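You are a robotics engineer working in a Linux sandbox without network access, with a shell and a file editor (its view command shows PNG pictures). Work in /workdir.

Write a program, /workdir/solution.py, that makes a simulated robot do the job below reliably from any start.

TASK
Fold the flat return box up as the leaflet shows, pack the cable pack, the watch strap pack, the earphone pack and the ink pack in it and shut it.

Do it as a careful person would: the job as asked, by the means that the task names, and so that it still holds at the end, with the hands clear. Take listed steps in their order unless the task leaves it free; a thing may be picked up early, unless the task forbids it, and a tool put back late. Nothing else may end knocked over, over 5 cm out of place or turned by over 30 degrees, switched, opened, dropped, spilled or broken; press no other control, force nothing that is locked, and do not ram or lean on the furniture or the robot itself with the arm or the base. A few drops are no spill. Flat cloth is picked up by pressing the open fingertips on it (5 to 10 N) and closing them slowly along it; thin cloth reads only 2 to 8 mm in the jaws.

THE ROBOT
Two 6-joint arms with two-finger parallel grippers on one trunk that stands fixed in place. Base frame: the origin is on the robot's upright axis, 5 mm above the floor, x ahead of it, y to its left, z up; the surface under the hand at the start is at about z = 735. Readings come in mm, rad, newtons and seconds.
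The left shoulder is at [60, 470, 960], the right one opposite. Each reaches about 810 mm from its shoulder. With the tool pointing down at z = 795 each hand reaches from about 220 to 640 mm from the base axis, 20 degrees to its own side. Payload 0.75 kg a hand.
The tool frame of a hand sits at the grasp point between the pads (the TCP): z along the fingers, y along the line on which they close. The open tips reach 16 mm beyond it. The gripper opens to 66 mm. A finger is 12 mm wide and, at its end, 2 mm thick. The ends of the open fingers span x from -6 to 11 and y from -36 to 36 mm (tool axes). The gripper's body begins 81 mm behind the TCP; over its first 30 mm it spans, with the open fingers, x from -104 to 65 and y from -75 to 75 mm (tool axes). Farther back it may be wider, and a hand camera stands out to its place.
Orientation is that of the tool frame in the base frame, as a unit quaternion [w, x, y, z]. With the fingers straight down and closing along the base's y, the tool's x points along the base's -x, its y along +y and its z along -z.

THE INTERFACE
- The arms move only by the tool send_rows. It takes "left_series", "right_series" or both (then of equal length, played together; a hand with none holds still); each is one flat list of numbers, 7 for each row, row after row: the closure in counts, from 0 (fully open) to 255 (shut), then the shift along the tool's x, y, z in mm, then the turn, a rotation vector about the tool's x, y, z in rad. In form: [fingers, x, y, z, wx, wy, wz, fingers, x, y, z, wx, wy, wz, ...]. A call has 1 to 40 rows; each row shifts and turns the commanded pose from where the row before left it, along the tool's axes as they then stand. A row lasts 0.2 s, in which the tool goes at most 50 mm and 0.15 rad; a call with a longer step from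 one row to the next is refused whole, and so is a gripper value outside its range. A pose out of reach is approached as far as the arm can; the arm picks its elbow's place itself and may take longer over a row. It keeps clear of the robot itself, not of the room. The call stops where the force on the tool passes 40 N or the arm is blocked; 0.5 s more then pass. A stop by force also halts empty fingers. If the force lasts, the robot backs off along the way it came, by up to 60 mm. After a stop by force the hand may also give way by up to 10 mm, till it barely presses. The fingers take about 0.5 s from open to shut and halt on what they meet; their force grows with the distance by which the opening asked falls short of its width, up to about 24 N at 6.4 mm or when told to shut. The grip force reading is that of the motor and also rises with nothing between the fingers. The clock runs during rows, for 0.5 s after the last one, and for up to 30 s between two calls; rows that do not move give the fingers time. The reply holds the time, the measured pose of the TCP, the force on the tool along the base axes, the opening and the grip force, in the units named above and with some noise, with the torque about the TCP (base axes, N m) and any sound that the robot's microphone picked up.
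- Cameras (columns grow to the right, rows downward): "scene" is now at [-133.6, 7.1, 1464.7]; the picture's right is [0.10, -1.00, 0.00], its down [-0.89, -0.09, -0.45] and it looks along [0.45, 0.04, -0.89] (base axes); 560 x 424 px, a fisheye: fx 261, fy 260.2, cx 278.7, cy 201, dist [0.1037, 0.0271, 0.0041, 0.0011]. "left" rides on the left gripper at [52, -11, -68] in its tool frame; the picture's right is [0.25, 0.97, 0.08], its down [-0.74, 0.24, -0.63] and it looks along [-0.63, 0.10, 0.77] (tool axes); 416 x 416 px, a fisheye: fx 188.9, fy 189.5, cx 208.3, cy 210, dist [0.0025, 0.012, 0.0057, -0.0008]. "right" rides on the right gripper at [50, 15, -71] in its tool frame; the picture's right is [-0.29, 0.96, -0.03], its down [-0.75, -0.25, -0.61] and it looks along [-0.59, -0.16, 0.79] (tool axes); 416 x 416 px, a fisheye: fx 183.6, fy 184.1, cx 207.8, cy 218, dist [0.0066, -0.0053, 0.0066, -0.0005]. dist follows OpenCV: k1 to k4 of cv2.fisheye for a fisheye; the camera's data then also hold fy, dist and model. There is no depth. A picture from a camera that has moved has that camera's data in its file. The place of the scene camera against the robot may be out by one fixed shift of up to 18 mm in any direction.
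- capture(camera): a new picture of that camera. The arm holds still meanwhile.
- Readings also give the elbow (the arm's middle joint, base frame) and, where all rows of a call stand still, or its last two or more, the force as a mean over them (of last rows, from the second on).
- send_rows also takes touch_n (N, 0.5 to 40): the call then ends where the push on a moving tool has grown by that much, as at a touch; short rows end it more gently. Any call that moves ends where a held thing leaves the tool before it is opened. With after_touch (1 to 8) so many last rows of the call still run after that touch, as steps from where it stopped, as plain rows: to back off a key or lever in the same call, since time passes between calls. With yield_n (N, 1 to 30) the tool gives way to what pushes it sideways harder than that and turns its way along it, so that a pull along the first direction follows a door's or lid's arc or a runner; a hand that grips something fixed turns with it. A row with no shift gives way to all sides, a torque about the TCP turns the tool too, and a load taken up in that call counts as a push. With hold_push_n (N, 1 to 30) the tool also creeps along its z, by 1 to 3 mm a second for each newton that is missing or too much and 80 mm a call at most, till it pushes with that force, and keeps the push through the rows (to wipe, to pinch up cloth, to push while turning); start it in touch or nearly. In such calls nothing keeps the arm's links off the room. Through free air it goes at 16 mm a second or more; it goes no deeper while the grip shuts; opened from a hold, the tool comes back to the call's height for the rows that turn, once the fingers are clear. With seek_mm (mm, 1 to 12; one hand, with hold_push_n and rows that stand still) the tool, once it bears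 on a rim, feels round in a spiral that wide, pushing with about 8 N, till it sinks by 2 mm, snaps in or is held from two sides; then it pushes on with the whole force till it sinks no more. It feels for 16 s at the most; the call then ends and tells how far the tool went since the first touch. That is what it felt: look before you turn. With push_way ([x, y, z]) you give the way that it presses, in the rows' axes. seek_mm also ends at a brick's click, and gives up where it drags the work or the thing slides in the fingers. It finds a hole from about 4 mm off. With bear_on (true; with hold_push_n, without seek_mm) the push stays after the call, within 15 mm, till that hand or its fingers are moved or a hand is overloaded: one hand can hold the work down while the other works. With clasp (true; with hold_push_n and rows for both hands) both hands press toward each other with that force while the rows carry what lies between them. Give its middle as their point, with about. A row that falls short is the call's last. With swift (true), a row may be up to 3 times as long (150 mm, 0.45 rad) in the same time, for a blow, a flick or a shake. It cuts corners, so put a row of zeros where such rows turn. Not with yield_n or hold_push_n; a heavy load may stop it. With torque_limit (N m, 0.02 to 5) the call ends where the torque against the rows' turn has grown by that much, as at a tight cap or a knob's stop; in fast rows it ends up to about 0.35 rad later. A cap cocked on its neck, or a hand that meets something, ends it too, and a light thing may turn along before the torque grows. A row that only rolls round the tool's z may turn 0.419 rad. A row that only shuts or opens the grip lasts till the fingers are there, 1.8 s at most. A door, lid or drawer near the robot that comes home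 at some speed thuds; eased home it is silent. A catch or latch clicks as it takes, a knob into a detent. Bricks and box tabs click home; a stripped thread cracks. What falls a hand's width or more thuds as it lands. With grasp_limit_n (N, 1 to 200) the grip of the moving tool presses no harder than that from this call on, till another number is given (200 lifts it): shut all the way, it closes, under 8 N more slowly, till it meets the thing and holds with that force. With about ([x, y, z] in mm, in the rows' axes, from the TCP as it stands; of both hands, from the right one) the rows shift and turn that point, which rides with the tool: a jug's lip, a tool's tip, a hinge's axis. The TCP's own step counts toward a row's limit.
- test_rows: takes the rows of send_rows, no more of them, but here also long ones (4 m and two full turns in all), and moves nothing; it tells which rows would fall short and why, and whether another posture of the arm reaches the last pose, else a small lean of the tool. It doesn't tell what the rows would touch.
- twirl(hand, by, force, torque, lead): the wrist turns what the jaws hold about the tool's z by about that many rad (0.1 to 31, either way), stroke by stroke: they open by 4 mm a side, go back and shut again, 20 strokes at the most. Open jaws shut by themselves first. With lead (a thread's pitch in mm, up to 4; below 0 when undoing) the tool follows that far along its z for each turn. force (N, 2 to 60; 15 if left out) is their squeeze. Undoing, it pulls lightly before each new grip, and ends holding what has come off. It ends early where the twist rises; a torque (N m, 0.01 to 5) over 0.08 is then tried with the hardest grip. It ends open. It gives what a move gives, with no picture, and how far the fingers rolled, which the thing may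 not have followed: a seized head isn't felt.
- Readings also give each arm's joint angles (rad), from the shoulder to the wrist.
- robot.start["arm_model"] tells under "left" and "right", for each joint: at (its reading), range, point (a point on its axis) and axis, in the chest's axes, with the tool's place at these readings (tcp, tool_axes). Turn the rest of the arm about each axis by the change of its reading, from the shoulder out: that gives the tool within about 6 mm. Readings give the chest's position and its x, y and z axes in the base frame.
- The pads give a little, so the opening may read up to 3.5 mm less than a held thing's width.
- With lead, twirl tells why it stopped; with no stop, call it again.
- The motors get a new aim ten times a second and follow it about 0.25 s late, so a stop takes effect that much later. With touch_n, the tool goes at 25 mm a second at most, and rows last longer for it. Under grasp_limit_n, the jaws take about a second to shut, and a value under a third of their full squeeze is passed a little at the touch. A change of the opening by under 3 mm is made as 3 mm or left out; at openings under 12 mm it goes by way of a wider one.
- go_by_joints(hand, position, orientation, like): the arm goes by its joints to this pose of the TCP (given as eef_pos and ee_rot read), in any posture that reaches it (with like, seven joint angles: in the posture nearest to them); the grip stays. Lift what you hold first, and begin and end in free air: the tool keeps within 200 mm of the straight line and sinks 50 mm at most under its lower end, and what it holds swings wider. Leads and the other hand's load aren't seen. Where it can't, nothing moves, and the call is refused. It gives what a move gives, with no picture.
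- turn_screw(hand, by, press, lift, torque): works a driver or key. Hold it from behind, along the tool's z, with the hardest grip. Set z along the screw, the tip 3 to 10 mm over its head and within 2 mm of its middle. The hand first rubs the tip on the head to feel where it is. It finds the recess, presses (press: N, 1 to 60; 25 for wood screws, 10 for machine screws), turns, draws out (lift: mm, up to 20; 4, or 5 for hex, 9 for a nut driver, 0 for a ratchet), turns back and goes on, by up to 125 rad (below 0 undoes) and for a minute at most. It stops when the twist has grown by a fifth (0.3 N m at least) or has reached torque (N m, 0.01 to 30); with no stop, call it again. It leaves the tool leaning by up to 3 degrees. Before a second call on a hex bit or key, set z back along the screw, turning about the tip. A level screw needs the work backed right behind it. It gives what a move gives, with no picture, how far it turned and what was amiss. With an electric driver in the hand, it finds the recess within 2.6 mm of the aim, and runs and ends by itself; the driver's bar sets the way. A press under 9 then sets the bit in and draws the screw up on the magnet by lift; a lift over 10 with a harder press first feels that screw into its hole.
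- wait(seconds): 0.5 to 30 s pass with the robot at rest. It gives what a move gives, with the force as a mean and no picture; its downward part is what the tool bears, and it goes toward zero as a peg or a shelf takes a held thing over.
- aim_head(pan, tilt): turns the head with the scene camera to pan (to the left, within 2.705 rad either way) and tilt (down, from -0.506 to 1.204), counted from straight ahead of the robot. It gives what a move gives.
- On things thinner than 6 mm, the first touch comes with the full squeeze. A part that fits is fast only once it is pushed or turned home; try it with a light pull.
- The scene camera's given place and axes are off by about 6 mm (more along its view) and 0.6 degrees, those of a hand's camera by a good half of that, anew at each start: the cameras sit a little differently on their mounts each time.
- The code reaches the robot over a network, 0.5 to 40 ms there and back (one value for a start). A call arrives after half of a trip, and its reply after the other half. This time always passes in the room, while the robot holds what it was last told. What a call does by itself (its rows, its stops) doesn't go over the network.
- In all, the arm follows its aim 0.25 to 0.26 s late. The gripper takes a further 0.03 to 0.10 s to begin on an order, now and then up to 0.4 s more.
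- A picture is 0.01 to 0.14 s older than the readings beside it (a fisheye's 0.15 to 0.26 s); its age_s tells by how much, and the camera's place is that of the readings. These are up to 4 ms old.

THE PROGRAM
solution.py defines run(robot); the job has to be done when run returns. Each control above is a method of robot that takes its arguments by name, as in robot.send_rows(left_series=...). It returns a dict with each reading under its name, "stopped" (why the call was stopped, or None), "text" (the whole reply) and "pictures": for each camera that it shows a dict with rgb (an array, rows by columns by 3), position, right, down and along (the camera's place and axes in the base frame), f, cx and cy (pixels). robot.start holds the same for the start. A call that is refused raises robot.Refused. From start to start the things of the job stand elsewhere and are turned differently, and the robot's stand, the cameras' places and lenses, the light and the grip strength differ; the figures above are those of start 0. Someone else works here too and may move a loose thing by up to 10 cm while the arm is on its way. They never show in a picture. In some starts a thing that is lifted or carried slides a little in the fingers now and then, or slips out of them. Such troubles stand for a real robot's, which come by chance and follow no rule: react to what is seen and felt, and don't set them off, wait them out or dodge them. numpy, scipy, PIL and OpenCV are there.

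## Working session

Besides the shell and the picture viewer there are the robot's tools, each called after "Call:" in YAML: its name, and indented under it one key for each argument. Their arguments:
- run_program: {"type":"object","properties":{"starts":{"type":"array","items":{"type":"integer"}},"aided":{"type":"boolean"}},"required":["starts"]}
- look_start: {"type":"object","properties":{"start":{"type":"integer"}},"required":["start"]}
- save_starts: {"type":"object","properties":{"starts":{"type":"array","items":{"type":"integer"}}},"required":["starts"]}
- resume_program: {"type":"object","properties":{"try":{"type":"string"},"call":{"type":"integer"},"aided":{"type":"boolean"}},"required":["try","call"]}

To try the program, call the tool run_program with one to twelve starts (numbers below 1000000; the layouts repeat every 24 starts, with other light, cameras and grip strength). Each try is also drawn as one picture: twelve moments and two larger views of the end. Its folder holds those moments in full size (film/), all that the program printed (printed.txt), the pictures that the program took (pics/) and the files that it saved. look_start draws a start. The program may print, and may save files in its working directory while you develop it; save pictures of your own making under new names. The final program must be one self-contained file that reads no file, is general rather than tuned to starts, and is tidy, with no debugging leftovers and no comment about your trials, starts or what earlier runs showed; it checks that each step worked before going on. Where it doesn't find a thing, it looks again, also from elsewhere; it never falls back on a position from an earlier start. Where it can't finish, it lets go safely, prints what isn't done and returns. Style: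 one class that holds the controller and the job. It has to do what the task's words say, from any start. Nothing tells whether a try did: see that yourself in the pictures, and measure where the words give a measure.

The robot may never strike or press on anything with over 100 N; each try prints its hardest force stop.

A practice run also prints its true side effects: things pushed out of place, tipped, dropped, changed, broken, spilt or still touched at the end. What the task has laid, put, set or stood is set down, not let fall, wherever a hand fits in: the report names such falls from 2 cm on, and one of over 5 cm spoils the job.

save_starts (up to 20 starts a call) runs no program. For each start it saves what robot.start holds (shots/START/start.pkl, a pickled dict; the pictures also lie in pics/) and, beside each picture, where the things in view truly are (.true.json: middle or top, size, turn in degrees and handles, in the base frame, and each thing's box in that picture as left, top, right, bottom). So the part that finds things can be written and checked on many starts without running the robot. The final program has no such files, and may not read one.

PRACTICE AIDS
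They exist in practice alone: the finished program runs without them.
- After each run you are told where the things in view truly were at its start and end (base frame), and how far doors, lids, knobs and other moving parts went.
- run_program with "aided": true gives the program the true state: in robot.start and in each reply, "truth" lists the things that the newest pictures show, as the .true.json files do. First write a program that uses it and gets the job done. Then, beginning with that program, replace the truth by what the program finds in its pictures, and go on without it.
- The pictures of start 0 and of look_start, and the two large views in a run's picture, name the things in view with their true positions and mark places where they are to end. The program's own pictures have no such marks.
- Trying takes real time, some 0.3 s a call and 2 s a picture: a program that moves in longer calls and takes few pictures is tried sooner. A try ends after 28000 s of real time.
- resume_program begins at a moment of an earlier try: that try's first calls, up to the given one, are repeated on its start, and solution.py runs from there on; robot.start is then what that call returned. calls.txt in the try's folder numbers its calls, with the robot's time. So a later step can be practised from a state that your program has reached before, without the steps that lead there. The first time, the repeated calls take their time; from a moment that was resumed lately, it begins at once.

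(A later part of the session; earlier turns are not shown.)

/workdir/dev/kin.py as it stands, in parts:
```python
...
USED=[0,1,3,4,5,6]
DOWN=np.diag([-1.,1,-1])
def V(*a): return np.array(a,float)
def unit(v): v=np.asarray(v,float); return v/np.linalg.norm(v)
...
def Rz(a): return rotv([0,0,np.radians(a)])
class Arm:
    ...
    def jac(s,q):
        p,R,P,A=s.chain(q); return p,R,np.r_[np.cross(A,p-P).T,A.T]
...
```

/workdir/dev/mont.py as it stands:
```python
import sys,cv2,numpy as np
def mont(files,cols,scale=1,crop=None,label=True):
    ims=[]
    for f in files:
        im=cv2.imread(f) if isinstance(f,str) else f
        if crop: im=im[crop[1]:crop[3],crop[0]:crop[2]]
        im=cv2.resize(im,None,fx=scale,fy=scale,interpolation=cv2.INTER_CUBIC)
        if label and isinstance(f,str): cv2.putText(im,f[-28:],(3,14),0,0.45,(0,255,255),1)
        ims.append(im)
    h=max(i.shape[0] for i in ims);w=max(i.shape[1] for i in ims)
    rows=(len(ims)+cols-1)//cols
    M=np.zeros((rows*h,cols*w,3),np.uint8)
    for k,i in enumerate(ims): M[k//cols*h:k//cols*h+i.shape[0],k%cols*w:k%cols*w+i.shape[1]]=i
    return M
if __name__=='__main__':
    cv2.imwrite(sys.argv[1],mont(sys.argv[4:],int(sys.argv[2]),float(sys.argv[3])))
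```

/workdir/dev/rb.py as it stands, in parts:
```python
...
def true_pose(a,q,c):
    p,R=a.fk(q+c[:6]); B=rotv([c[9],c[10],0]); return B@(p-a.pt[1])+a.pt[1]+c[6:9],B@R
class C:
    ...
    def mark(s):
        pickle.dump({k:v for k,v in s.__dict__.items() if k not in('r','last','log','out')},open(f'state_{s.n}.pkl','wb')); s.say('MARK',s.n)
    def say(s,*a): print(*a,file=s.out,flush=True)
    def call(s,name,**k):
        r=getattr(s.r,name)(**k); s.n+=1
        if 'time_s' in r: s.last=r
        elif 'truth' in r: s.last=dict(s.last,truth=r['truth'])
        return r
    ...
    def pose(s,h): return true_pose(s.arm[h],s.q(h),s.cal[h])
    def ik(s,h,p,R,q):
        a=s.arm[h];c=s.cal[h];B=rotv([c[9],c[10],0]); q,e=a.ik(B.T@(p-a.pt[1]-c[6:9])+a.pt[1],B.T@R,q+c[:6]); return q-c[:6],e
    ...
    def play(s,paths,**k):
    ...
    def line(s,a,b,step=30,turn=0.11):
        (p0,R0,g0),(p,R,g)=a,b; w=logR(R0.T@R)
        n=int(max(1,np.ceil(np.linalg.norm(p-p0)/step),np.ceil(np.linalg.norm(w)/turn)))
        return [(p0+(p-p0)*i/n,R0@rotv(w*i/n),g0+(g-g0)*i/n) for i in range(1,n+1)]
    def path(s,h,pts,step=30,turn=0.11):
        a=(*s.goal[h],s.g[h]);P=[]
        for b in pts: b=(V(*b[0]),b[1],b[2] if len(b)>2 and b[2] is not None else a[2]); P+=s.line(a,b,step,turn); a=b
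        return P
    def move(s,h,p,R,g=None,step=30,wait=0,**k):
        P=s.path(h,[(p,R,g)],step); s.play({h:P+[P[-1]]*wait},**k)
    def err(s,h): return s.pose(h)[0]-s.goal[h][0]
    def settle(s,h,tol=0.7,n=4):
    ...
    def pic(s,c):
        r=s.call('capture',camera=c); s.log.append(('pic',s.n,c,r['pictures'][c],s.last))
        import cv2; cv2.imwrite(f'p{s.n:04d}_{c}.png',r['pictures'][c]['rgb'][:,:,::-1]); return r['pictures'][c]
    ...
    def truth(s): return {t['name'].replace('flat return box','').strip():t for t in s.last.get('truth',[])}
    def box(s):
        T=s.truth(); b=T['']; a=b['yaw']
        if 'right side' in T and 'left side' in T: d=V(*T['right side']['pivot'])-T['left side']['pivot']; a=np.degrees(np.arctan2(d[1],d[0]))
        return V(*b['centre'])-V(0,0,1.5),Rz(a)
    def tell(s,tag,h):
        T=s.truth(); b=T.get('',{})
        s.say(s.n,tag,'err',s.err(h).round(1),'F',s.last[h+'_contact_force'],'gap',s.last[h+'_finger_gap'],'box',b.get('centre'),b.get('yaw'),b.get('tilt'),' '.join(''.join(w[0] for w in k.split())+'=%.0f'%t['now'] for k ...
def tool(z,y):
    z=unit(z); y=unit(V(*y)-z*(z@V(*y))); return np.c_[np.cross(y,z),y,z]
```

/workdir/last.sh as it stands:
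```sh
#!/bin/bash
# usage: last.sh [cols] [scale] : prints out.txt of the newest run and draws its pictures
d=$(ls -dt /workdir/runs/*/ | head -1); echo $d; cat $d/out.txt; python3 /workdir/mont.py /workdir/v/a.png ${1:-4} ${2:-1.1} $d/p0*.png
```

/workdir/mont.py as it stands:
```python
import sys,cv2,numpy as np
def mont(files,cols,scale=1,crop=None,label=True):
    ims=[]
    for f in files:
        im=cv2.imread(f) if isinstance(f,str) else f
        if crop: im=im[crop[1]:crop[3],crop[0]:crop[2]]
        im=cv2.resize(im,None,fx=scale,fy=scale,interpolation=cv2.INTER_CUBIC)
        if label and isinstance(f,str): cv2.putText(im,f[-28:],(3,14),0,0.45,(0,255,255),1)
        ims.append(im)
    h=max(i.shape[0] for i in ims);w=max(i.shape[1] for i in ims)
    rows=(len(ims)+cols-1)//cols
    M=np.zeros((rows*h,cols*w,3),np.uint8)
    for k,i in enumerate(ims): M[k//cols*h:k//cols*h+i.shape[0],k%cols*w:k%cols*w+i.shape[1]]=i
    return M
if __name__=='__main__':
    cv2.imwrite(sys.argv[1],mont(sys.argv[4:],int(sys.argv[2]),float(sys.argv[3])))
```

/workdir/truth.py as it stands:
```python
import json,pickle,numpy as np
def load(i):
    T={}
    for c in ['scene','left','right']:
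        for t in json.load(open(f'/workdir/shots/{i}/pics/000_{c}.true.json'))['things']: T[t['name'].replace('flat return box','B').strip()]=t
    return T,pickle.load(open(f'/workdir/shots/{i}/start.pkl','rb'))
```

View /workdir/runs/012_start4/film.png

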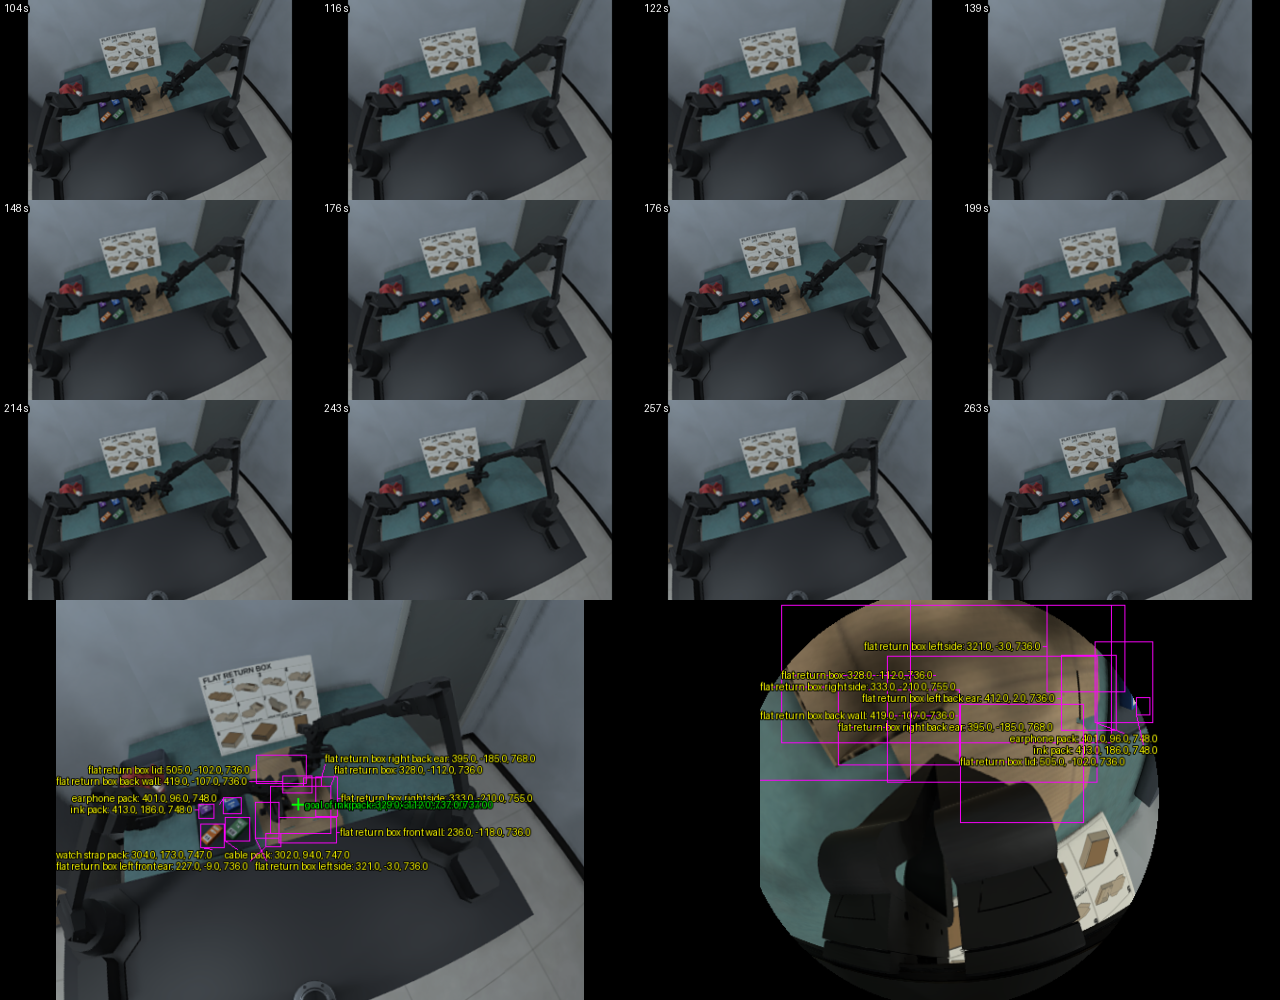

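```bash
cd /workdir; cat t7.py; python3 t7.py; ls -la v
```

```text
import sys; sys.path.insert(0,'dev')
from truth import *; from geo import *; from mont import mont; from flatfit import HALF
from kin import *
I=[]
S=4.2
for i in range(24):
    T,d=load(i); z=T['B']['centre'][2]
    yy,xx=np.meshgrid(np.arange(620,-760,-S),np.arange(1050,80,-S)); g=np.stack([xx,yy,0*xx+z],-1); best=None
    for c in('scene','left','right'):
        p=d['pictures'][c]; X=(g-p['position'])@camR(p); m=projc(p,X).astype(np.float32); im=cv2.remap(p['rgb'][:,:,::-1],m,None,1)
        if best is None: best=im
        else: k=(cv2.erode(best.max(2),np.ones((5,5)))<48)&(im.max(2)>best.max(2)); best[k]=im[k]
    im=cv2.convertScaleAbs(best,alpha=1.5); px=lambda x,y:(int((620-y)/S),int((1050-x)/S))
    for sg in(1,-1): cv2.circle(im,px(60,470*sg),int(600/S),(0,255,255),1)
    cv2.polylines(im,[np.array([px(380+y,-x) for x,y in HALF]+[px(380+y,x) for x,y in HALF[::-1]])],True,(0,0,255))
    cv2.putText(im,str(i),(3,15),0,.6,(255,255,255),2); I.append(im)
cv2.imwrite('v/a.png',mont(I,6))
total 3080
drwxr-xr-x 2 agent agent    4096 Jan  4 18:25 .
drwxr-xr-x 8 agent agent    4096 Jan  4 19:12 ..
-rw-r--r-- 1 agent agent 3027824 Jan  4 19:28 a.png
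-rw-r--r-- 1 agent agent  111291 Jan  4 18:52 b.png
```

View /workdir/v/a.png

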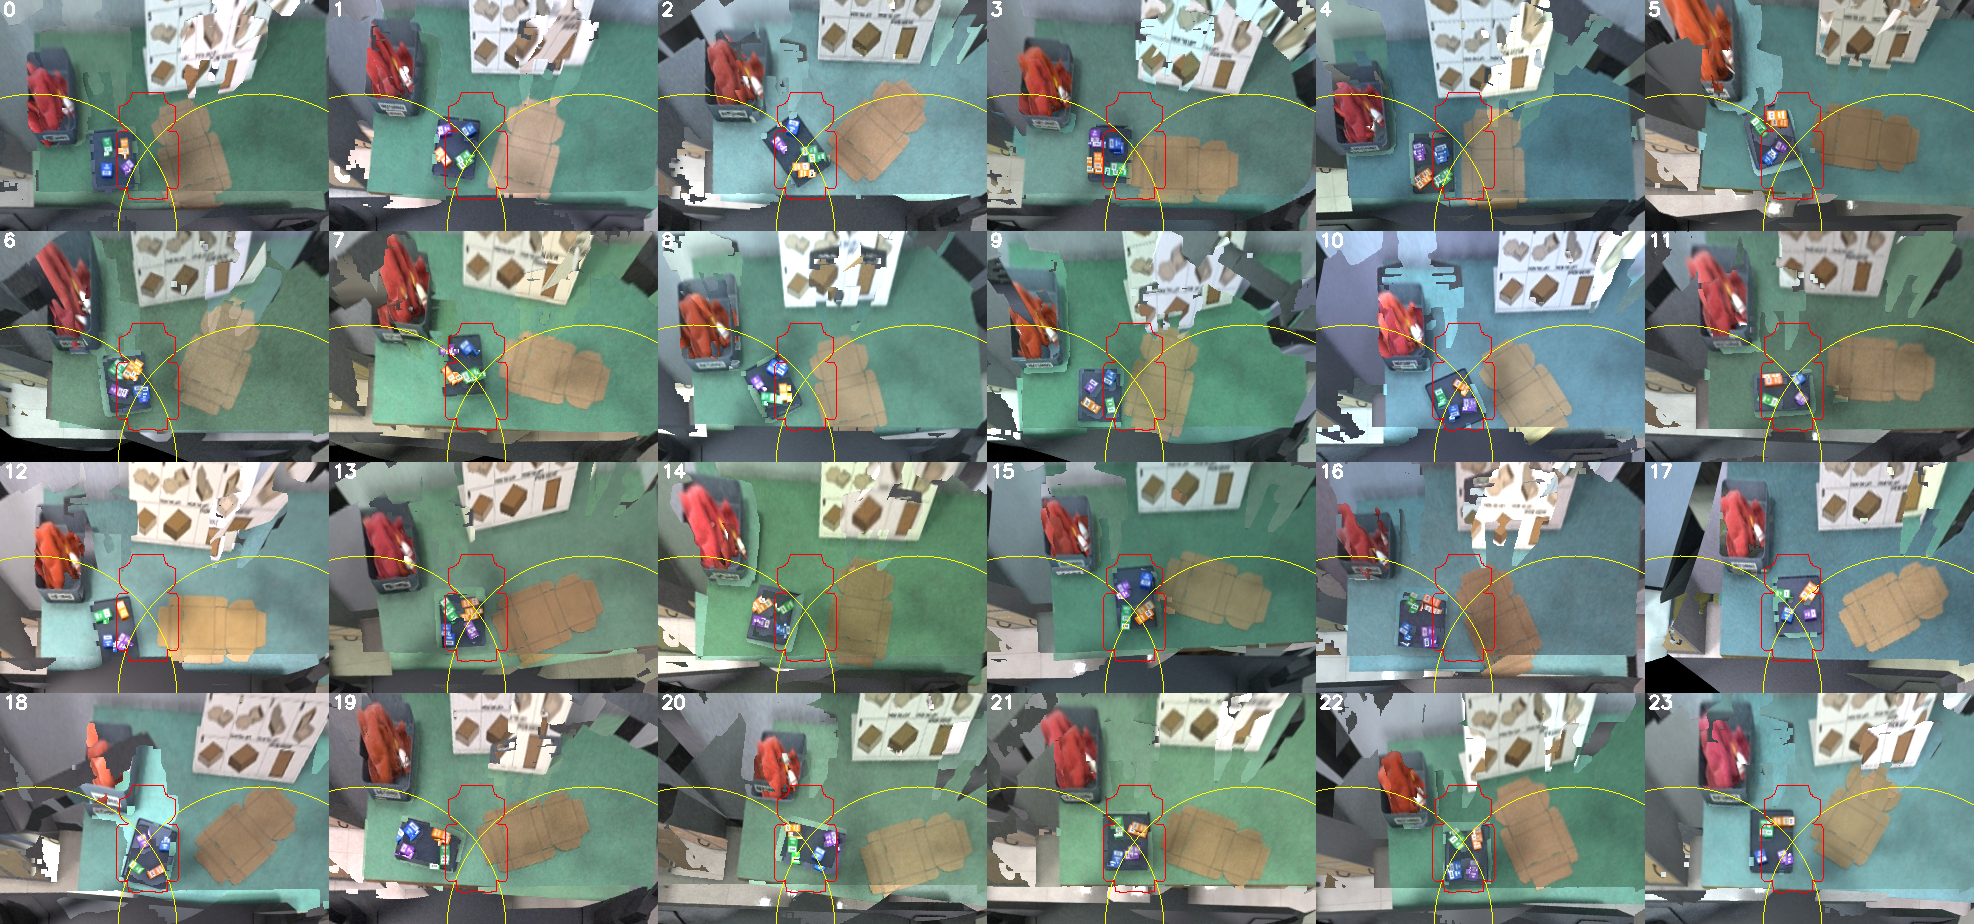

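```bash
cd /workdir; cat runs/008_start4/solution.py | head -30; head -24 runs/008_start4/out.txt; cat runs/010_start4/solution.py; cut -c1-140 runs/010_start4/out.txt | tail -42
```

```text
import sys; sys.path.insert(0,'/workdir/dev')
from rb import *
def run(robot):
    c=C(robot,pickle.load(open('/workdir/cal4.pkl','rb'))['4'])
    o,B=c.box(); W=lambda *p:o+B@V(*p)
    c.call('aim_head',pan=-0.3,tilt=1.0); c.pic('scene')
    RL=B@tool([0.55,0,-0.83],[0,1,0]); 
    if (RL.T@c.goal['left'][1]).trace()<(RL@Rz(180)).T.dot(c.goal['left'][1]).trace(): RL=RL@Rz(180)
    tip=lambda p,R:p-R[:,2]*16
    c.move('left',tip(W(-20,0,60),RL),RL,255)
    c.move('left',tip(W(-20,0,15),RL),RL,step=10); c.settle('left')
    c.move('left',tip(W(-22,0,-1),RL),RL,step=4); c.tell('L','left')
    o,B=c.box()
    R=B@tool([-0.5,0,-0.87],[-1,0,0])
    f=lambda p,R:p-R@V(0,-34,16)
    c.move('right',f(W(138,0,60),R),R,0); c.tell('R','right')
    c.move('right',f(W(138,0,5),R),R,step=10); c.settle('right'); c.say('z0',f(W(138,0,0),R))
    c.touch('right',1,1.5)
    c.pic('right'); c.mark(); p=c.goal['right'][0]
    for i in range(5):
        p=p+B@V(-2,0,0.1); c.move('right',p,R); c.tell(f'x{i}','right')
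    c.pic('right'); 
    for g in (20,40,60,80,110,140):
        c.move('right',*c.goal['right'],g); c.tell(f'g{g}','right')
    c.pic('right'); c.pic('scene'); c.mark()
    if c.truth()['right side']['now']<5: return
    c.move('right',f(W(112,0,15),R),R,0,step=3)
    for x,z in((110,22),(100,25),(110,25),(125,25),(89,25),(100,25),(125,25),(78,25),(100,25),(125,25),(65,25),(100,25),(125,25),(125,25),(125,25)):
        c.move('right',f(W(x,0,z),R),R,0,step=4); c.tell(f'{x},{z}','right')
    c.call('wait',seconds=10);c.tell('w','right')
   settle [-0.3  0.7 -2.7] [ -1.  -7.  11.  27. -14. -23.] [ 1.  1. -1.  1. -1. -1.]
   settle [ 0.8 -0.7 -2.5] [ 0. -7.  3. -5.  8.  8.] [-1. -1.  1.  1. -1. -1.]
   settle [ 1.1  2.6 -0.2] [  2.   5. -10.   9.   4.  -1.] [-1. -1.  1. -1.  1.  1.]
   settle [0.3 0.3 0.3] [ 2. -0.  3.  1. -7. -1.] [ 1.  1. -1.  1.  1. -1.]
8 L err [ 1.2 -3.5  8.5] F [-1.0, 1.0, 7.5] gap 0.0 box [316.0, -121.0, 736.0] -89.0 0 
9 R err [-1.7  0.   0.1] F [0.7, -0.1, 1.6] gap 66.1 box [316.0, -121.0, 736.0] -89.0 0 
   settle [-1.   1.6  1. ] [ -0.  -0.   2.   0. -11.  -6.] [-1.  1. -1.  1. -1. -1.]
   settle [1.3 0.6 0.1] [-0. -1.  3. -3.  1. -1.] [-1.  1.  1.  1. -1. -1.]
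   settle [0.3 0.1 1.1] [ 0.  4. -1.  2.  0.  4.] [-1. -1.  1. -1.  1. -1.]
   settle [-0.7  0.1 -0.2] [ 1. -1. -2. -7. -2. -5.] [-1.  1.  1.  1.  1.  1.]
z0 [ 318.02 -237.48  765.31]
15    touch z=770.5 err [2.9 0.6 1.2] F [-1.6, 0.2, 1.4] gap 66.1 box [316.0, -121.0, 736.0] -89.0 0 
16    touch z=768.7 err [3.  0.3 0.4] F [-2.6, -1.0, 1.9] gap 66.1 box [316.0, -121.0, 736.0] -89.0 0 
17    touch z=768.2 err [3.1 0.  0.9] F [-2.3, -1.8, 2.4] gap 66.1 box [316.0, -121.0, 736.0] -89.0 0 
18    touch z=767.7 err [3.6 0.7 1.4] F [-2.2, -0.1, 1.5] gap 66.1 box [316.0, -121.0, 736.0] -89.0 0 
MARK 19
20 x0 err [1.6 1.1 1.2] F [-2.1, -0.7, 1.0] gap 66.1 box [316.0, -121.0, 736.0] -89.0 0 
21 x1 err [1.3 1.3 1. ] F [-2.0, -1.8, 1.6] gap 66.1 box [316.0, -121.0, 736.0] -89.0 0 
22 x2 err [2.1 0.7 0.7] F [-2.6, -3.1, 3.8] gap 66.1 box [316.0, -121.0, 736.0] -89.0 0 
23 x3 err [ 2.5 -1.3  0.6] F [-5.3, -6.3, 8.8] gap 66.1 box [316.0, -121.0, 736.0] -89.0 0 
24 x4 err [ 2.9 -3.1  0.6] F [-7.6, -9.6, 9.6] gap 66.1 box [316.0, -121.0, 736.0] -89.0 0 
26 g20 err [ 3.4 -3.9 -0.7] F [-4.2, -7.7, 7.1] gap 61.6 box [316.0, -121.0, 736.0] -89.0 0 
27 g40 err [ 1.8  2.2 -0. ] F [-2.1, -1.4, 1.6] gap 55.4 box [316.0, -121.0, 736.0] -89.0 0 
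28 g60 err [2.3 2.1 0.1] F [-1.6, -1.3, 0.8] gap 50.4 box [316.0, -121.0, 736.0] -89.0 0 
import sys; sys.path.insert(0,'/workdir/dev')
from rb import *
def run(robot):
    c=C(robot,state=('008_start4',19))
    p,R=c.goal['left']; c.move('left',p+V(-1,2,-6),R); c.tell('L','left')
    o,B=c.box(); W=lambda *p:o+B@V(*p)
    f=lambda p,R:p-R@V(0,-34,16)
    ang=lambda:c.truth()['right side']['now']
    for tilt,push in ((6,12),(6,12),(6,18)):
        a=np.radians(tilt); R=B@tool([-np.sin(a),0,-np.cos(a)],[-1,0,0])
        c.move('right',f(W(136,0,25),R),R,0)
        c.move('right',f(W(136,0,2),R),R,step=10); c.settle('right'); c.say('tilt',tilt,push)
        c.move('right',f(W(135,0,-1),R),R); c.tell('dn','right')
        c.move('right',f(W(132-push,0,-.5),R),R,step=2); c.tell('in','right')
        for a in (4,8,12,18,25):
            r=45.5-push; c.move('right',f(W(86.5+r*np.cos(np.radians(a)),0,45*np.sin(np.radians(a))),R),R,step=3); c.tell(f'a{a}','right')
            if ang()<a/2-3: break
        c.mark()
        if ang()>12: break
    else: return
    c.move('right',f(W(138,0,15),R),R,0,step=3); c.tell('rel','right')
    R=B@tool([-.5,0,-.87],[-1,0,0])
    for x,z in((138,1),(126,1),(112,15),(125,15),(100,25),(125,25),(89,25),(125,25),(78,25),(125,25),(65,25),(125,25),(55,18),(100,35),(125,25)):
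        c.move('right',f(W(x,0,z),R),R,0,step=4); c.tell(f'{x},{z}','right')
    c.call('wait',seconds=10);c.tell('w','right')
    c.pic('right'); c.pic('scene'); c.mark()
    c.save()
28 in err [  3.3 -11.9  -0. ] F [-5.0, -10.4, 3.1] gap 66.1 box [317.0, -122.0, 736.0] -89.0 0 
29 a4 err [  3.5 -11.9  -2.1] F [-0.6, -8.9, -4.5] gap 66.1 box [317.0, -122.0, 736.0] -89.0 0 rs=3
30 a8 err [  3.6 -11.8  -2.5] F [0.6, -8.2, -3.6] gap 66.1 box [317.0, -122.0, 736.0] -89.0 0 rs=6
31 a12 err [  3.6 -12.   -2.5] F [0.6, -7.0, -4.8] gap 66.1 box [317.0, -122.0, 736.0] -89.0 0 rs=10
32 a18 err [1.5 1.  2.4] F [0.8, 0.5, -2.2] gap 66.1 box [317.0, -122.0, 736.0] -89.0 0 
MARK 32
tilt 6 12
39 dn err [ 1.2 -0.1  1. ] F [-2.4, -1.5, 1.5] gap 66.1 box [317.0, -122.0, 736.0] -89.0 0 
40 in err [  2.8 -11.9  -1. ] F [-6.4, -12.2, 5.2] gap 66.1 box [317.0, -122.0, 736.0] -89.0 0 
41 a4 err [  2.8 -11.8  -4.2] F [-0.4, -8.4, -2.8] gap 66.1 box [317.0, -122.0, 736.0] -89.0 0 rs=1
42 a8 err [  3.9 -11.5  -5.3] F [0.0, -8.8, -4.1] gap 66.1 box [318.0, -122.0, 736.0] -89.0 0 rs=4
43 a12 err [  4.2 -11.8  -4.8] F [-0.4, -8.2, -4.7] gap 66.1 box [318.0, -122.0, 736.0] -89.0 0 rs=8
44 a18 err [  4.2 -11.7  -4.2] F [0.4, -6.7, -6.0] gap 66.1 box [318.0, -122.0, 736.0] -89.0 0 rs=15
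45 a25 err [-0.5  0.7  0.1] F [-0.2, -1.1, -2.9] gap 66.1 box [318.0, -122.0, 736.0] -89.0 0 
MARK 45
tilt 6 18
49 dn err [-0.2  0.2  0.6] F [-1.6, -2.3, 1.2] gap 66.1 box [318.0, -122.0, 736.0] -89.0 0 
50 in err [  3.3 -17.6  -1.6] F [-9.2, -17.9, 16.7] gap 66.1 box [318.0, -122.0, 736.0] -89.0 0 
51 a4 err [  4.  -16.5  -4.6] F [-1.4, -12.5, -3.3] gap 66.1 box [319.0, -121.0, 736.0] -88.0 0 rs=1
52 a8 err [  4.  -16.6  -5.6] F [-1.1, -9.3, -4.4] gap 66.1 box [319.0, -121.0, 736.0] -88.0 0 rs=4
53 a12 err [  4.2 -16.8  -6.4] F [-1.8, -10.8, -4.6] gap 66.1 box [319.0, -121.0, 736.0] -88.0 0 rs=7
54 a18 err [  4.2 -17.   -7.4] F [-0.3, -11.1, -4.4] gap 66.1 box [319.0, -121.0, 736.0] -88.0 0 rs=11
55 a25 err [  4.  -16.6  -5.8] F [-0.4, -10.5, -4.0] gap 66.1 box [319.0, -121.0, 736.0] -88.0 0 rs=20
MARK 55
56 rel err [0.3 1.5 0. ] F [2.1, 3.0, -2.3] gap 66.1 box [319.0, -121.0, 736.0] -88.0 0 rs=4
57 138,1 err [-1.   1.4  0.5] F [0.5, 1.2, 1.6] gap 66.1 box [319.0, -121.0, 736.0] -88.0 0 rs=4
58 126,1 err [ 0.6 -4.8 -0.4] F [-3.7, -5.2, 3.6] gap 66.1 box [319.0, -121.0, 736.0] -88.0 0 rs=2
59 112,15 err [  4.6 -16.2  -6.4] F [-1.4, -13.1, -2.2] gap 66.1 box [321.0, -120.0, 736.0] -88.0 0 rs=13
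60 125,15 err [-0.2  1.4  0.2] F [2.9, 1.8, -2.2] gap 66.1 box [321.0, -119.0, 736.0] -87.0 0 rs=5
61 100,25 err [-1.2  1.7  1. ] F [-0.5, -0.7, -2.1] gap 66.1 box [321.0, -119.0, 736.0] -87.0 0 rs=5
62 125,25 err [0.2 2.4 0.6] F [3.2, 1.9, -3.4] gap 66.1 box [321.0, -119.0, 736.0] -87.0 0 rs=5
63 89,25 err [-0.3  1.   0.3] F [-2.5, -1.6, 1.1] gap 66.1 box [321.0, -119.0, 736.0] -87.0 0 rs=5
64 125,25 err [0.1 2.1 1.1] F [1.9, 2.6, -2.1] gap 66.1 box [321.0, -119.0, 736.0] -87.0 0 rs=5
65 78,25 err [-0.4  0.4 -1.7] F [-2.6, -1.6, 0.8] gap 66.1 box [321.0, -119.0, 736.0] -87.0 0 rs=5
66 125,25 err [-0.4  2.4 -0. ] F [3.0, 2.3, -3.4] gap 66.1 box [321.0, -119.0, 736.0] -87.0 0 rs=5
67 65,25 err [-0.2  0.6 -1.7] F [-3.6, -2.0, 1.1] gap 66.1 box [321.0, -119.0, 736.0] -87.0 0 rs=5
68 125,25 err [-1.   1.6 -1.3] F [2.3, 1.9, -2.1] gap 66.1 box [321.0, -119.0, 736.0] -87.0 0 rs=5
69 55,18 err [-1.2  0.4 -1.6] F [-2.0, -2.3, 1.2] gap 66.1 box [321.0, -119.0, 736.0] -87.0 0 rs=5
70 100,35 err [-0.6 -0.  -0.3] F [2.3, 2.5, -2.9] gap 66.1 box [321.0, -119.0, 736.0] -87.0 0 rs=5
71 125,25 err [-1.9  1.1 -1.8] F [0.7, 0.6, 2.4] gap 66.1 box [321.0, -119.0, 736.0] -87.0 0 rs=5
72 w err [-2.   1.  -1.8] F [1.1, 0.6, 1.9] gap 66.1 box [321.0, -119.0, 736.0] -88.0 0 rs=5
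MARK 74
```

```bash
cd /workdir; cat > solution.py <<'E'
import sys; sys.path.insert(0,'/workdir/dev')
from rb import *
def run(robot):
    c=C(robot,state=('008_start4',19))
    p,R=c.goal['left']; c.move('left',p+V(-1,2,-6),R); c.tell('L','left')
    o,B=c.box(); W=lambda *p:o+B@V(*p)
    f=lambda p,R:p-R@V(0,-33,16)
    ang=lambda:c.truth()['right side']['now']
    RT=lambda t:B@tool([-np.sin(np.radians(t)),0,-np.cos(np.radians(t))],[-1,0,0])
    def prep(t,push):
        R=RT(t)
        c.move('right',f(W(137,0,25),R),R,0)
        c.move('right',f(W(137,0,2),R),R,step=10); c.settle('right'); c.say('tilt',t,push)
        c.move('right',f(W(135,0,-.5),R),R); c.tell('dn','right')
        c.move('right',f(W(131.5-push,0,0),R),R,step=3); c.tell('in','right')
    def arc(angs,t,push,k=0):
        r=45-push; P=[]
        for a in angs:
            R=RT(t+k*a); P.append((f(W(86.5+45*np.cos(np.radians(a))-push,0,3+45*np.sin(np.radians(a))),R),R,0))
        c.play({'right':P}); c.tell(f'a{a}','right')
    prep(5,12); arc([5,10],5,12)
    for i in range(3): c.call('wait',seconds=4); c.tell('w','right')
    arc([5,0],5,12)
    prep(5,12); arc([10,20,30,40,50],5,12); c.pic('right')
    if ang()<10:
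        prep(5,12); arc([10,20,30,40,50],5,12,.5); c.pic('right')
E
```

```text
(no output)
```

Call:
resume_program:
  try: "008_start4"
  call: 19
  aided: true

```text
start 4: the program ran to its end; ended at 51 s after 22 calls; force stops 0; side effects: flat box is still touched; flat box right side is still touched; picture: runs/013_start4/film.png
truly, at the start (base frame, mm): flat return box middle [315.0, -120.0, 736.0], turned -89.0 degrees; cable pack middle [302.0, 94.0, 747.0], turned -144.0 degrees; flat return box inside top [317.0, -120.0, 737.0], turned -89.0 degrees; watch strap pack middle [304.0, 173.0, 747.0], turned -143.0 degrees; earphone pack middle [401.0, 96.0, 748.0], turned 105.0 degrees; ink pack middle [413.0, 186.0, 748.0], turned 105.0 degrees; flat return box back wall middle [407.0, -119.0, 736.0], turned to -0.0 degrees (shut 90.0, open 0.0); flat return box right side middle [317.0, -229.0, 736.0], turned to 0.0 degrees (shut 90.0, open 0.0); flat return box front wall middle [223.0, -121.0, 736.0], turned to -0.0 degrees (shut 90.0, open 0.0); flat return box left side middle [314.0, -11.0, 736.0], turned to 0.0 degrees (shut 90.0, open 0.0); flat return box wall top middle [198.0, -122.0, 736.0], turned to -0.0 degrees (shut 90.0, open 0.0); flat return box right back ear middle [408.0, -227.0, 736.0], turned to 0.0 degrees (shut 90.0, open 0.0); flat return box right front ear middle [223.0, -230.0, 736.0], turned to -0.0 degrees (shut 90.0, open 0.0); flat return box left back ear middle [405.0, -10.0, 736.0], turned to 0.0 degrees (shut 90.0, open 0.0); flat return box inner wall middle [172.0, -122.0, 736.0], turned to 0.0 degrees (shut 90.0, open 0.0); flat return box left front ear middle [219.0, -12.0, 736.0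], turned to -0.0 degrees (shut 90.0, open 0.0)
truly, at the end (base frame, mm): flat return box middle [317.0, -122.0, 736.0], turned -89.0 degrees; cable pack middle [302.0, 94.0, 747.0], turned -144.0 degrees; flat return box inside top [319.0, -122.0, 737.0], turned -89.0 degrees; watch strap pack middle [304.0, 173.0, 747.0], turned -143.0 degrees; earphone pack middle [401.0, 96.0, 748.0], turned 105.0 degrees; ink pack middle [413.0, 186.0, 748.0], turned 105.0 degrees; flat return box right side middle [319.0, -221.0, 755.0], turned to 57.5 degrees (shut 90.0, open 0.0); flat return box left side middle [315.0, -13.0, 736.0], turned to 0.0 degrees (shut 90.0, open 0.0); flat return box back wall middle [409.0, -121.0, 736.0], turned to 0.0 degrees (shut 90.0, open 0.0); flat return box right back ear middle [410.0, -219.0, 755.0], turned to 0.0 degrees (shut 90.0, open 0.0); flat return box front wall middle [225.0, -124.0, 736.0], turned to 0.0 degrees (shut 90.0, open 0.0); flat return box right front ear middle [224.0, -223.0, 755.0], turned to 0.0 degrees (shut 90.0, open 0.0); flat return box left back ear middle [406.0, -12.0, 736.0], turned to 0.0 degrees (shut 90.0, open 0.0); flat return box wall top middle [199.0, -124.0, 736.0], turned to -0.0 degrees (shut 90.0, open 0.0); flat return box left front ear middle [221.0, -15.0, 736.0], turned to 0.0 degrees (shut 90.0, open 0.0); flat return box inner wall middle [174.0, -125.0, 736.0], turned to -0.0 degrees (shut 90.0, open 0.0)
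truly, parts that move: flat return box back wall turns from 90 (shut) to 0 (open) degrees: -0 at the start, -0 to -0 on the way, 0 at the end; flat return box right side turns from 90 (shut) to 0 (open) degrees: 0 at the start, 0 to 57.5 on the way, 57.5 at the end; flat return box front wall turns from 90 (shut) to 0 (open) degrees: -0 at the start, -0 to -0 on the way, 0 at the end; flat return box left side turns from 90 (shut) to 0 (open) degrees: 0 at the start, 0 to 0 on the way, 0 at the end; flat return box wall top turns from 90 (shut) to 0 (open) degrees: -0 at the start, -0 to -0 on the way, -0 at the end; flat return box right back ear turns from 90 (shut) to 0 (open) degrees: 0 at the start, 0 to 0 on the way, 0 at the end; flat return box right front ear turns from 90 (shut) to 0 (open) degrees: -0 at the start, -0 to -0 on the way, 0 at the end; flat return box left back ear turns from 90 (shut) to 0 (open) degrees: 0 at the start, 0 to 0 on the way, 0 at the end
```

```bash
cd /workdir; ./last.sh
```

```text
/workdir/runs/013_start4/
20 L err [ 2.6 -6.4 14.4] F [-0.6, 2.7, 12.5] gap 0.0 box [316.0, -122.0, 736.0] -89.0 0 
tilt 5 12
25 dn err [2.3 2.8 1.7] F [-1.9, -1.9, 2.0] gap 66.1 box [316.0, -122.0, 736.0] -89.0 0 
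26 in err [  3.9 -11.5   0.2] F [-4.1, -10.5, 0.9] gap 66.1 box [316.0, -122.0, 736.0] -89.0 0 
27 a10 err [1.7 2.4 3.8] F [-0.5, -0.7, -3.0] gap 66.1 box [316.0, -122.0, 736.0] -89.0 0 rs=1
28 w err [1.8 2.5 3.7] F [-0.7, -0.2, -3.0] gap 66.1 box [316.0, -122.0, 736.0] -89.0 0 rs=1
29 w err [1.8 2.5 3.8] F [0.4, 1.0, -3.1] gap 66.1 box [317.0, -122.0, 736.0] -89.0 0 rs=1
30 w err [1.8 2.5 3.8] F [0.0, 0.0, -1.7] gap 66.1 box [317.0, -122.0, 736.0] -89.0 0 rs=1
31 a0 err [-0.2  0.6  2.6] F [1.8, 1.1, 1.9] gap 66.1 box [317.0, -122.0, 736.0] -89.0 0 rs=1
tilt 5 12
38 dn err [ 0.2  1.7 -0.2] F [-3.6, -3.7, 6.4] gap 66.1 box [317.0, -122.0, 736.0] -89.0 0 rs=1
39 in err [  2.3 -11.6  -1.6] F [-5.6, -13.0, 11.5] gap 66.1 box [317.0, -122.0, 736.0] -89.0 0 rs=1
40 a50 err [ 2.1 -8.3 -1.2] F [-0.7, -5.2, -1.4] gap 66.1 box [317.0, -122.0, 736.0] -89.0 0 rs=57
```

```bash
cd /workdir; cat > dev/ex.py <<'E'
from rb import *
sind=lambda a:np.sin(np.radians(a)); cosd=lambda a:np.cos(np.radians(a))
UP=V(0,0,1)
def G(gap): return float(np.clip(255*(1-gap/66),0,255))
class X(C):
    def loc(s): s.o,s.B=s.box()
    def W(s,*p): return s.o+s.B@V(*p)
    def ori(s,y,lean=(0,0)):
        """tool with closing axis y (box frame), body leaning by lean (deg, box x,y)"""
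        l=V(*lean); a=np.linalg.norm(l); z=-V(*(l/max(a,1e-9)*sind(a)),cosd(a))
        return s.B@tool(z,V(*y,0) if len(y)==2 else y)
    def at(s,p,R,gap=0,f=0):
        """pose with the tip of finger f (+1,-1, 0 middle) at box point p"""
        return (s.W(*p)-R@V(0,f*gap/2,16),R,G(gap))
    def solve(s,h,p,R):
        a=s.arm[h]; best=None
        sg=1 if h=='right' else -1
        az=sg*np.arctan2(p[1]-a.pt[0][1],p[0]-a.pt[0][0])
        for r in(-2,0,2):
            q,e=s.ik(h,p,R,V(az,.7,1.2,0,1.,r))
            sc=e+.01*abs(q[3])
            if best is None or sc<best[0]: best=(sc,q)
        return best[1],best[0]
    def fly(s,h,goal,up=None):
        """lift, go by joints, come down"""
        p,R,g=goal; p0,R0=s.goal[h]; z=max(p[2],p0[2],s.o[2]+(up or 100)); P=s.path(h,[(V(p0[0],p0[1],z),R0,None)],25)
        q0,_=s.ik(h,P[-1][0],R0,s.qd[h]); q1,e=s.solve(h,V(p[0],p[1],z),R)
        if e>1: s.say('fly unreachable',h,e,q1)
        n=int(np.ceil(np.abs(q1-q0).max()/.07))+1
        for i in range(1,n+1):
            pp,RR=true_pose(s.arm[h],q0+(q1-q0)*i/n,s.cal[h]); pp[2]=max(pp[2],z); P.append((pp,RR,g))
        P+=s.line(P[-1],goal,15); s.play({h:P})
    def go(s,h,pts,step=8,tag=None,wait=0):
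        P=s.path(h,pts,step); s.play({h:P+[P[-1]]*wait})
        if tag: s.tell(tag,h)
    def hold(s,h,xy,R,gap=0,push=13):
        s.fly(h,s.at((*xy,12),R,gap)); s.settle(h,1.2)
        p,R,g=s.at((*xy,3),R,gap); rad=unit((p-s.arm[h].pt[0])*V(1,1,0))
        s.go(h,[(p,R,g),(p-UP*push-rad*push*.25,R,g)],4,'hold'); s.loc()
    def lift(s,h,dz=90):
        p,R=s.pose(h); s.go(h,[(p+UP*5,s.goal[h][1],None)],5); s.go(h,[(p+UP*dz,s.goal[h][1],None)],25)
    def park(s,h):
        sg=1 if h=='left' else -1; p=V(330,sg*330 if h=='right' else 200,1000); s.fly(h,(p,DOWN,s.g[h]))
    def flick(s,h,hinge,out,L,R,f,push=12,to=60):
        hinge=V(*hinge,0); out=V(*out,0); P=lambda r,z:s.at(hinge+out*r+UP*z,R,66,f)
        s.fly(h,P(L+5,5)); s.settle(h)
        s.go(h,[P(L+4,-.5)],3,'dn'); 
        if s.err(h)[2]>1: s.go(h,[P(L+4,-2)],3,'dn')
        s.go(h,[P(L,0),P(L-push,0)],3,'in')
        s.play({h:[P((L-push)*cosd(a),2+(L-push*.5)*sind(a)) for a in np.arange(10,to+1,10)]}); s.tell('flick',h)
        s.go(h,[P((L+6)*cosd(to),2+(L+6)*sind(to))],8,'rel')
E
cat > solution.py <<'E'
import sys; sys.path.insert(0,'/workdir/dev')
from ex import *
def run(robot):
    c=X(robot,pickle.load(open('/workdir/cal4.pkl','rb'))['4']); c.loc()
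    c.call('aim_head',pan=-0.3,tilt=1.0); c.pic('scene')
    R=c.ori((0,-1)); c.say(c.solve('right',*c.at((109,0,3),R)[:2]),c.solve('right',c.at((109,0,3),R)[0],R@Rz(180)))
    if c.solve('right',*c.at((109,0,3),R)[:2])[0][5]>1: R=R@Rz(180)
    c.hold('right',(109,0),R,66,8)
    p,R=c.goal['right']; pl=c.B.T@(p-c.o); Rl=c.B.T@R
    for x,y,a in((320,-200,-89),(330,-200,-110),(350,-200,-135),(380,-200,-160),(400,-200,-180),(400,-170,-180)):
        c.go('right',[(V(x,y,c.o[2])+Rz(a)@pl,Rz(a)@Rl,None)],10,f'drag {x},{y},{a}')
    c.lift('right'); c.loc(); c.pic('scene'); c.pic('right'); c.mark()
    c.hold('left',(-40,-40),c.ori((1,0),(12,-30)))
    c.pic('scene'); c.mark()
E
```

```text
(no output)
```

Call:
run_program:
  starts: [4]
  aided: true

```text
start 4: the program ran to its end; ended at 47 s after 26 calls; force stops 0; side effects: goods tray was pushed out of place; flat box is still touched; picture: runs/014_start4/film.png
truly, at the start (base frame, mm): flat return box middle [315.0, -120.0, 736.0], turned -89.0 degrees; cable pack middle [302.0, 94.0, 747.0], turned -144.0 degrees; flat return box inside top [317.0, -120.0, 737.0], turned -89.0 degrees; watch strap pack middle [304.0, 173.0, 747.0], turned -143.0 degrees; earphone pack middle [401.0, 96.0, 748.0], turned 105.0 degrees; ink pack middle [413.0, 186.0, 748.0], turned 105.0 degrees; flat return box back wall middle [407.0, -119.0, 736.0], turned to -0.0 degrees (shut 90.0, open 0.0); flat return box right side middle [317.0, -229.0, 736.0], turned to 0.0 degrees (shut 90.0, open 0.0); flat return box front wall middle [223.0, -121.0, 736.0], turned to -0.0 degrees (shut 90.0, open 0.0); flat return box left side middle [314.0, -11.0, 736.0], turned to 0.0 degrees (shut 90.0,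 open 0.0); flat return box wall top middle [198.0, -122.0, 736.0], turned to -0.0 degrees (shut 90.0, open 0.0); flat return box right back ear middle [408.0, -227.0, 736.0], turned to 0.0 degrees (shut 90.0, open 0.0); flat return box right front ear middle [223.0, -230.0, 736.0], turned to -0.0 degrees (shut 90.0, open 0.0); flat return box left back ear middle [405.0, -10.0, 736.0], turned to 0.0 degrees (shut 90.0, open 0.0); flat return box inner wall middle [172.0, -122.0, 736.0], turned to 0.0 degrees (shut 90.0, open 0.0); flat return box left front ear middle [219.0, -12.0, 736.0], turned to -0.0 degrees (shut 90.0, open 0.0)
truly, at the end (base frame, mm): flat return box middle [398.0, -76.0, 736.0], turned -128.0 degrees; cable pack middle [328.0, 143.0, 747.0], turned -145.0 degrees; flat return box inside top [399.0, -77.0, 737.0], turned -128.0 degrees; watch strap pack middle [331.0, 222.0, 747.0], turned -144.0 degrees; earphone pack middle [427.0, 145.0, 748.0], turned 103.0 degrees; ink pack middle [440.0, 234.0, 748.0], turned 104.0 degrees; flat return box front wall middle [326.0, -19.0, 736.0], turned to 0.0 degrees (shut 90.0, open 0.0); flat return box wall top middle [306.0, -3.0, 736.0], turned to -0.0 degrees (shut 90.0, open 0.0); flat return box left side middle [466.0, 10.0, 736.0], turned to 0.0 degrees (shut 90.0, open 0.0); flat return box left front ear middle [392.0, 68.0, 736.0], turned to 0.2 degrees (shut 90.0, open 0.0); flat return box inner wall middle [286.0, 13.0, 736.0], turned to 0.0 degrees (shut 90.0, open 0.0); flat return box right side middle [330.0, -162.0, 736.0], turned to 0.0 degrees (shut 90.0, open 0.0); flat return box right front ear middle [256.0, -103.0, 736.0], turned to 0.4 degrees (shut 90.0, open 0.0);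 flat return box back wall middle [470.0, -133.0, 736.0], turned to 0.0 degrees (shut 90.0, open 0.0); flat return box right back ear middle [402.0, -218.0, 736.0], turned to 0.1 degrees (shut 90.0, open 0.0); flat return box left back ear middle [537.0, -47.0, 736.0], turned to 0.1 degrees (shut 90.0, open 0.0)
truly, parts that move: flat return box back wall turns from 90 (shut) to 0 (open) degrees: -0 at the start, -0 to -0 on the way, 0 at the end; flat return box right side turns from 90 (shut) to 0 (open) degrees: 0 at the start, -0.1 to 0 on the way, 0 at the end; flat return box front wall turns from 90 (shut) to 0 (open) degrees: -0 at the start, -0 to -0 on the way, 0 at the end; flat return box left side turns from 90 (shut) to 0 (open) degrees: 0 at the start, 0 to 0 on the way, 0 at the end; flat return box wall top turns from 90 (shut) to 0 (open) degrees: -0 at the start, -0 to -0 on the way, -0 at the end; flat return box right back ear turns from 90 (shut) to 0 (open) degrees: 0 at the start, 0 to 0.1 on the way, 0.1 at the end; flat return box right front ear turns from 90 (shut) to 0 (open) degrees: -0 at the start, -0 to 0.4 on the way, 0.4 at the end; flat return box left back ear turns from 90 (shut) to 0 (open) degrees: 0 at the start, 0 to 0.1 on the way, 0.1 at the end
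```

```bash
cd /workdir; ./last.sh 3
```

```text
/workdir/runs/014_start4/
(array([ 0.75,  0.46,  2.09, -0.01,  0.62, -0.89]), np.float64(0.0001817352870939464)) (array([ 0.75,  0.46,  2.09, -0.01,  0.62,  2.25]), np.float64(0.0001244474267557151))
8 hold err [ 1.4 -0.4  7.1] F [-3.3, -4.5, 32.0] gap 66.1 box [315.0, -120.0, 736.0] -89.0 0 
9 drag 320,-200,-89 err [ 3.  12.4  7.8] F [0.6, 7.0, 10.7] gap 66.1 box [310.0, -174.0, 736.0] -83.0 0 
10 drag 330,-200,-110 err [7.4 1.6 7.6] F [5.2, -0.7, 6.2] gap 65.5 box [298.0, -167.0, 736.0] -87.0 0 
11 drag 350,-200,-135 err [ 8.7 -3.1  7.2] F [0.4, -8.6, 19.1] gap 65.0 box [304.0, -143.0, 736.0] -95.0 0 
12 drag 380,-200,-160 err [ 4.4 -2.   7. ] F [-6.2, -11.7, 27.6] gap 65.0 box [348.0, -115.0, 736.0] -113.0 0 
13 drag 400,-200,-180 err [1.1 0.4 6.8] F [-9.0, -13.7, 26.5] gap 64.4 box [384.0, -92.0, 736.0] -124.0 0 
14 drag 400,-170,-180 err [ 7.9 -4.4  7. ] F [-4.1, -12.4, 21.2] gap 64.4 box [397.0, -75.0, 736.0] -128.0 0 
MARK 18
25 hold err [ 3.  -6.1 13.5] F [-2.6, 3.9, 13.6] gap 0.0 box [398.0, -76.0, 736.0] -128.0 0 
MARK 26
```

```bash
cd /workdir; cat > t8.py <<'E'
import sys; sys.path.insert(0,'dev')
from rb import *
from plot import plot
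S=pickle.load(open('runs/008_start4/state_19.pkl','rb'))
D=[]
for r in('010','011','012'):
    try: L=pickle.load(open(f'runs/{r}_start4/log.pkl','rb'))
    except Exception as e: print(e); continue
    for l in L:
        if l[0]!='move' or l[5]['stopped']: continue
        for h in H:
            a=S['arm'][h]; q=np.array(l[5][h+'_joint angles'])[USED]; qc,e=a.ik(*l[3][h],q)
            J=a.jac(q)[2]; tau=-J.T@np.r_[np.array(l[5][h+'_contact_force'])/1000,l[5][h+'_wrist_torque']]
            if h=='right': D.append(np.r_[qc-q,tau])
D=np.array(D)
for j in range(6):
    A=np.c_[D[:,j],np.ones(len(D))]; x=np.linalg.lstsq(A,D[:,6+j],rcond=None)[0]; print(j,x,'res',(D[:,6+j]-A@x).std().round(3),'range',D[:,j].min().round(3),D[:,j].max().round(3),D[:,6+j].std().round(2))
E
python3 t8.py; cat dev/plot.py
```

```text
0 [58.1   0.24] res 0.375 range -0.014 0.044 0.97
1 [61.94 -0.28] res 0.798 range -0.028 0.021 1.19
2 [122.38  -0.19] res 0.953 range -0.026 0.015 1.7
3 [12.23  0.33] res 0.362 range -0.032 0.025 0.39
4 [66.02 -0.04] res 0.671 range -0.022 0.016 0.79
5 [ 0.67 -0.  ] res 0.048 range -0.023 0.035 0.05
import numpy as np,cv2
COL=[(255,0,0),(0,0,255),(0,150,0),(0,140,255),(200,0,200),(150,150,0),(0,0,0)]
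def plot(series,title='',w=400,h=280,line=False):
    im=np.full((h,w,3),255,np.uint8)
    X=np.concatenate([s[0] for s in series]);Y=np.concatenate([s[1] for s in series])
    x0,x1,y0,y1=X.min(),X.max()+1e-9,Y.min(),Y.max()+1e-9
    f=lambda x,y:(int(45+(x-x0)/(x1-x0)*(w-55)),int(h-20-(y-y0)/(y1-y0)*(h-40)))
    for t in np.linspace(0,1,5):
        x=x0+t*(x1-x0);y=y0+t*(y1-y0)
        cv2.line(im,f(x,y0),f(x,y1),(225,)*3);cv2.line(im,f(x0,y),f(x1,y),(225,)*3)
        cv2.putText(im,'%.3g'%x,(f(x,y0)[0]-20,h-5),0,.35,0);cv2.putText(im,'%.3g'%y,(0,f(x0,y)[1]),0,.35,0)
    for s,c in zip(series,COL*5):
        P=[f(x,y) for x,y in zip(s[0],s[1])]
        for p in P: cv2.circle(im,p,2,c,-1)
        if line: cv2.polylines(im,[np.array(P)],False,c)
    cv2.putText(im,title,(60,13),0,.45,0); return im
```

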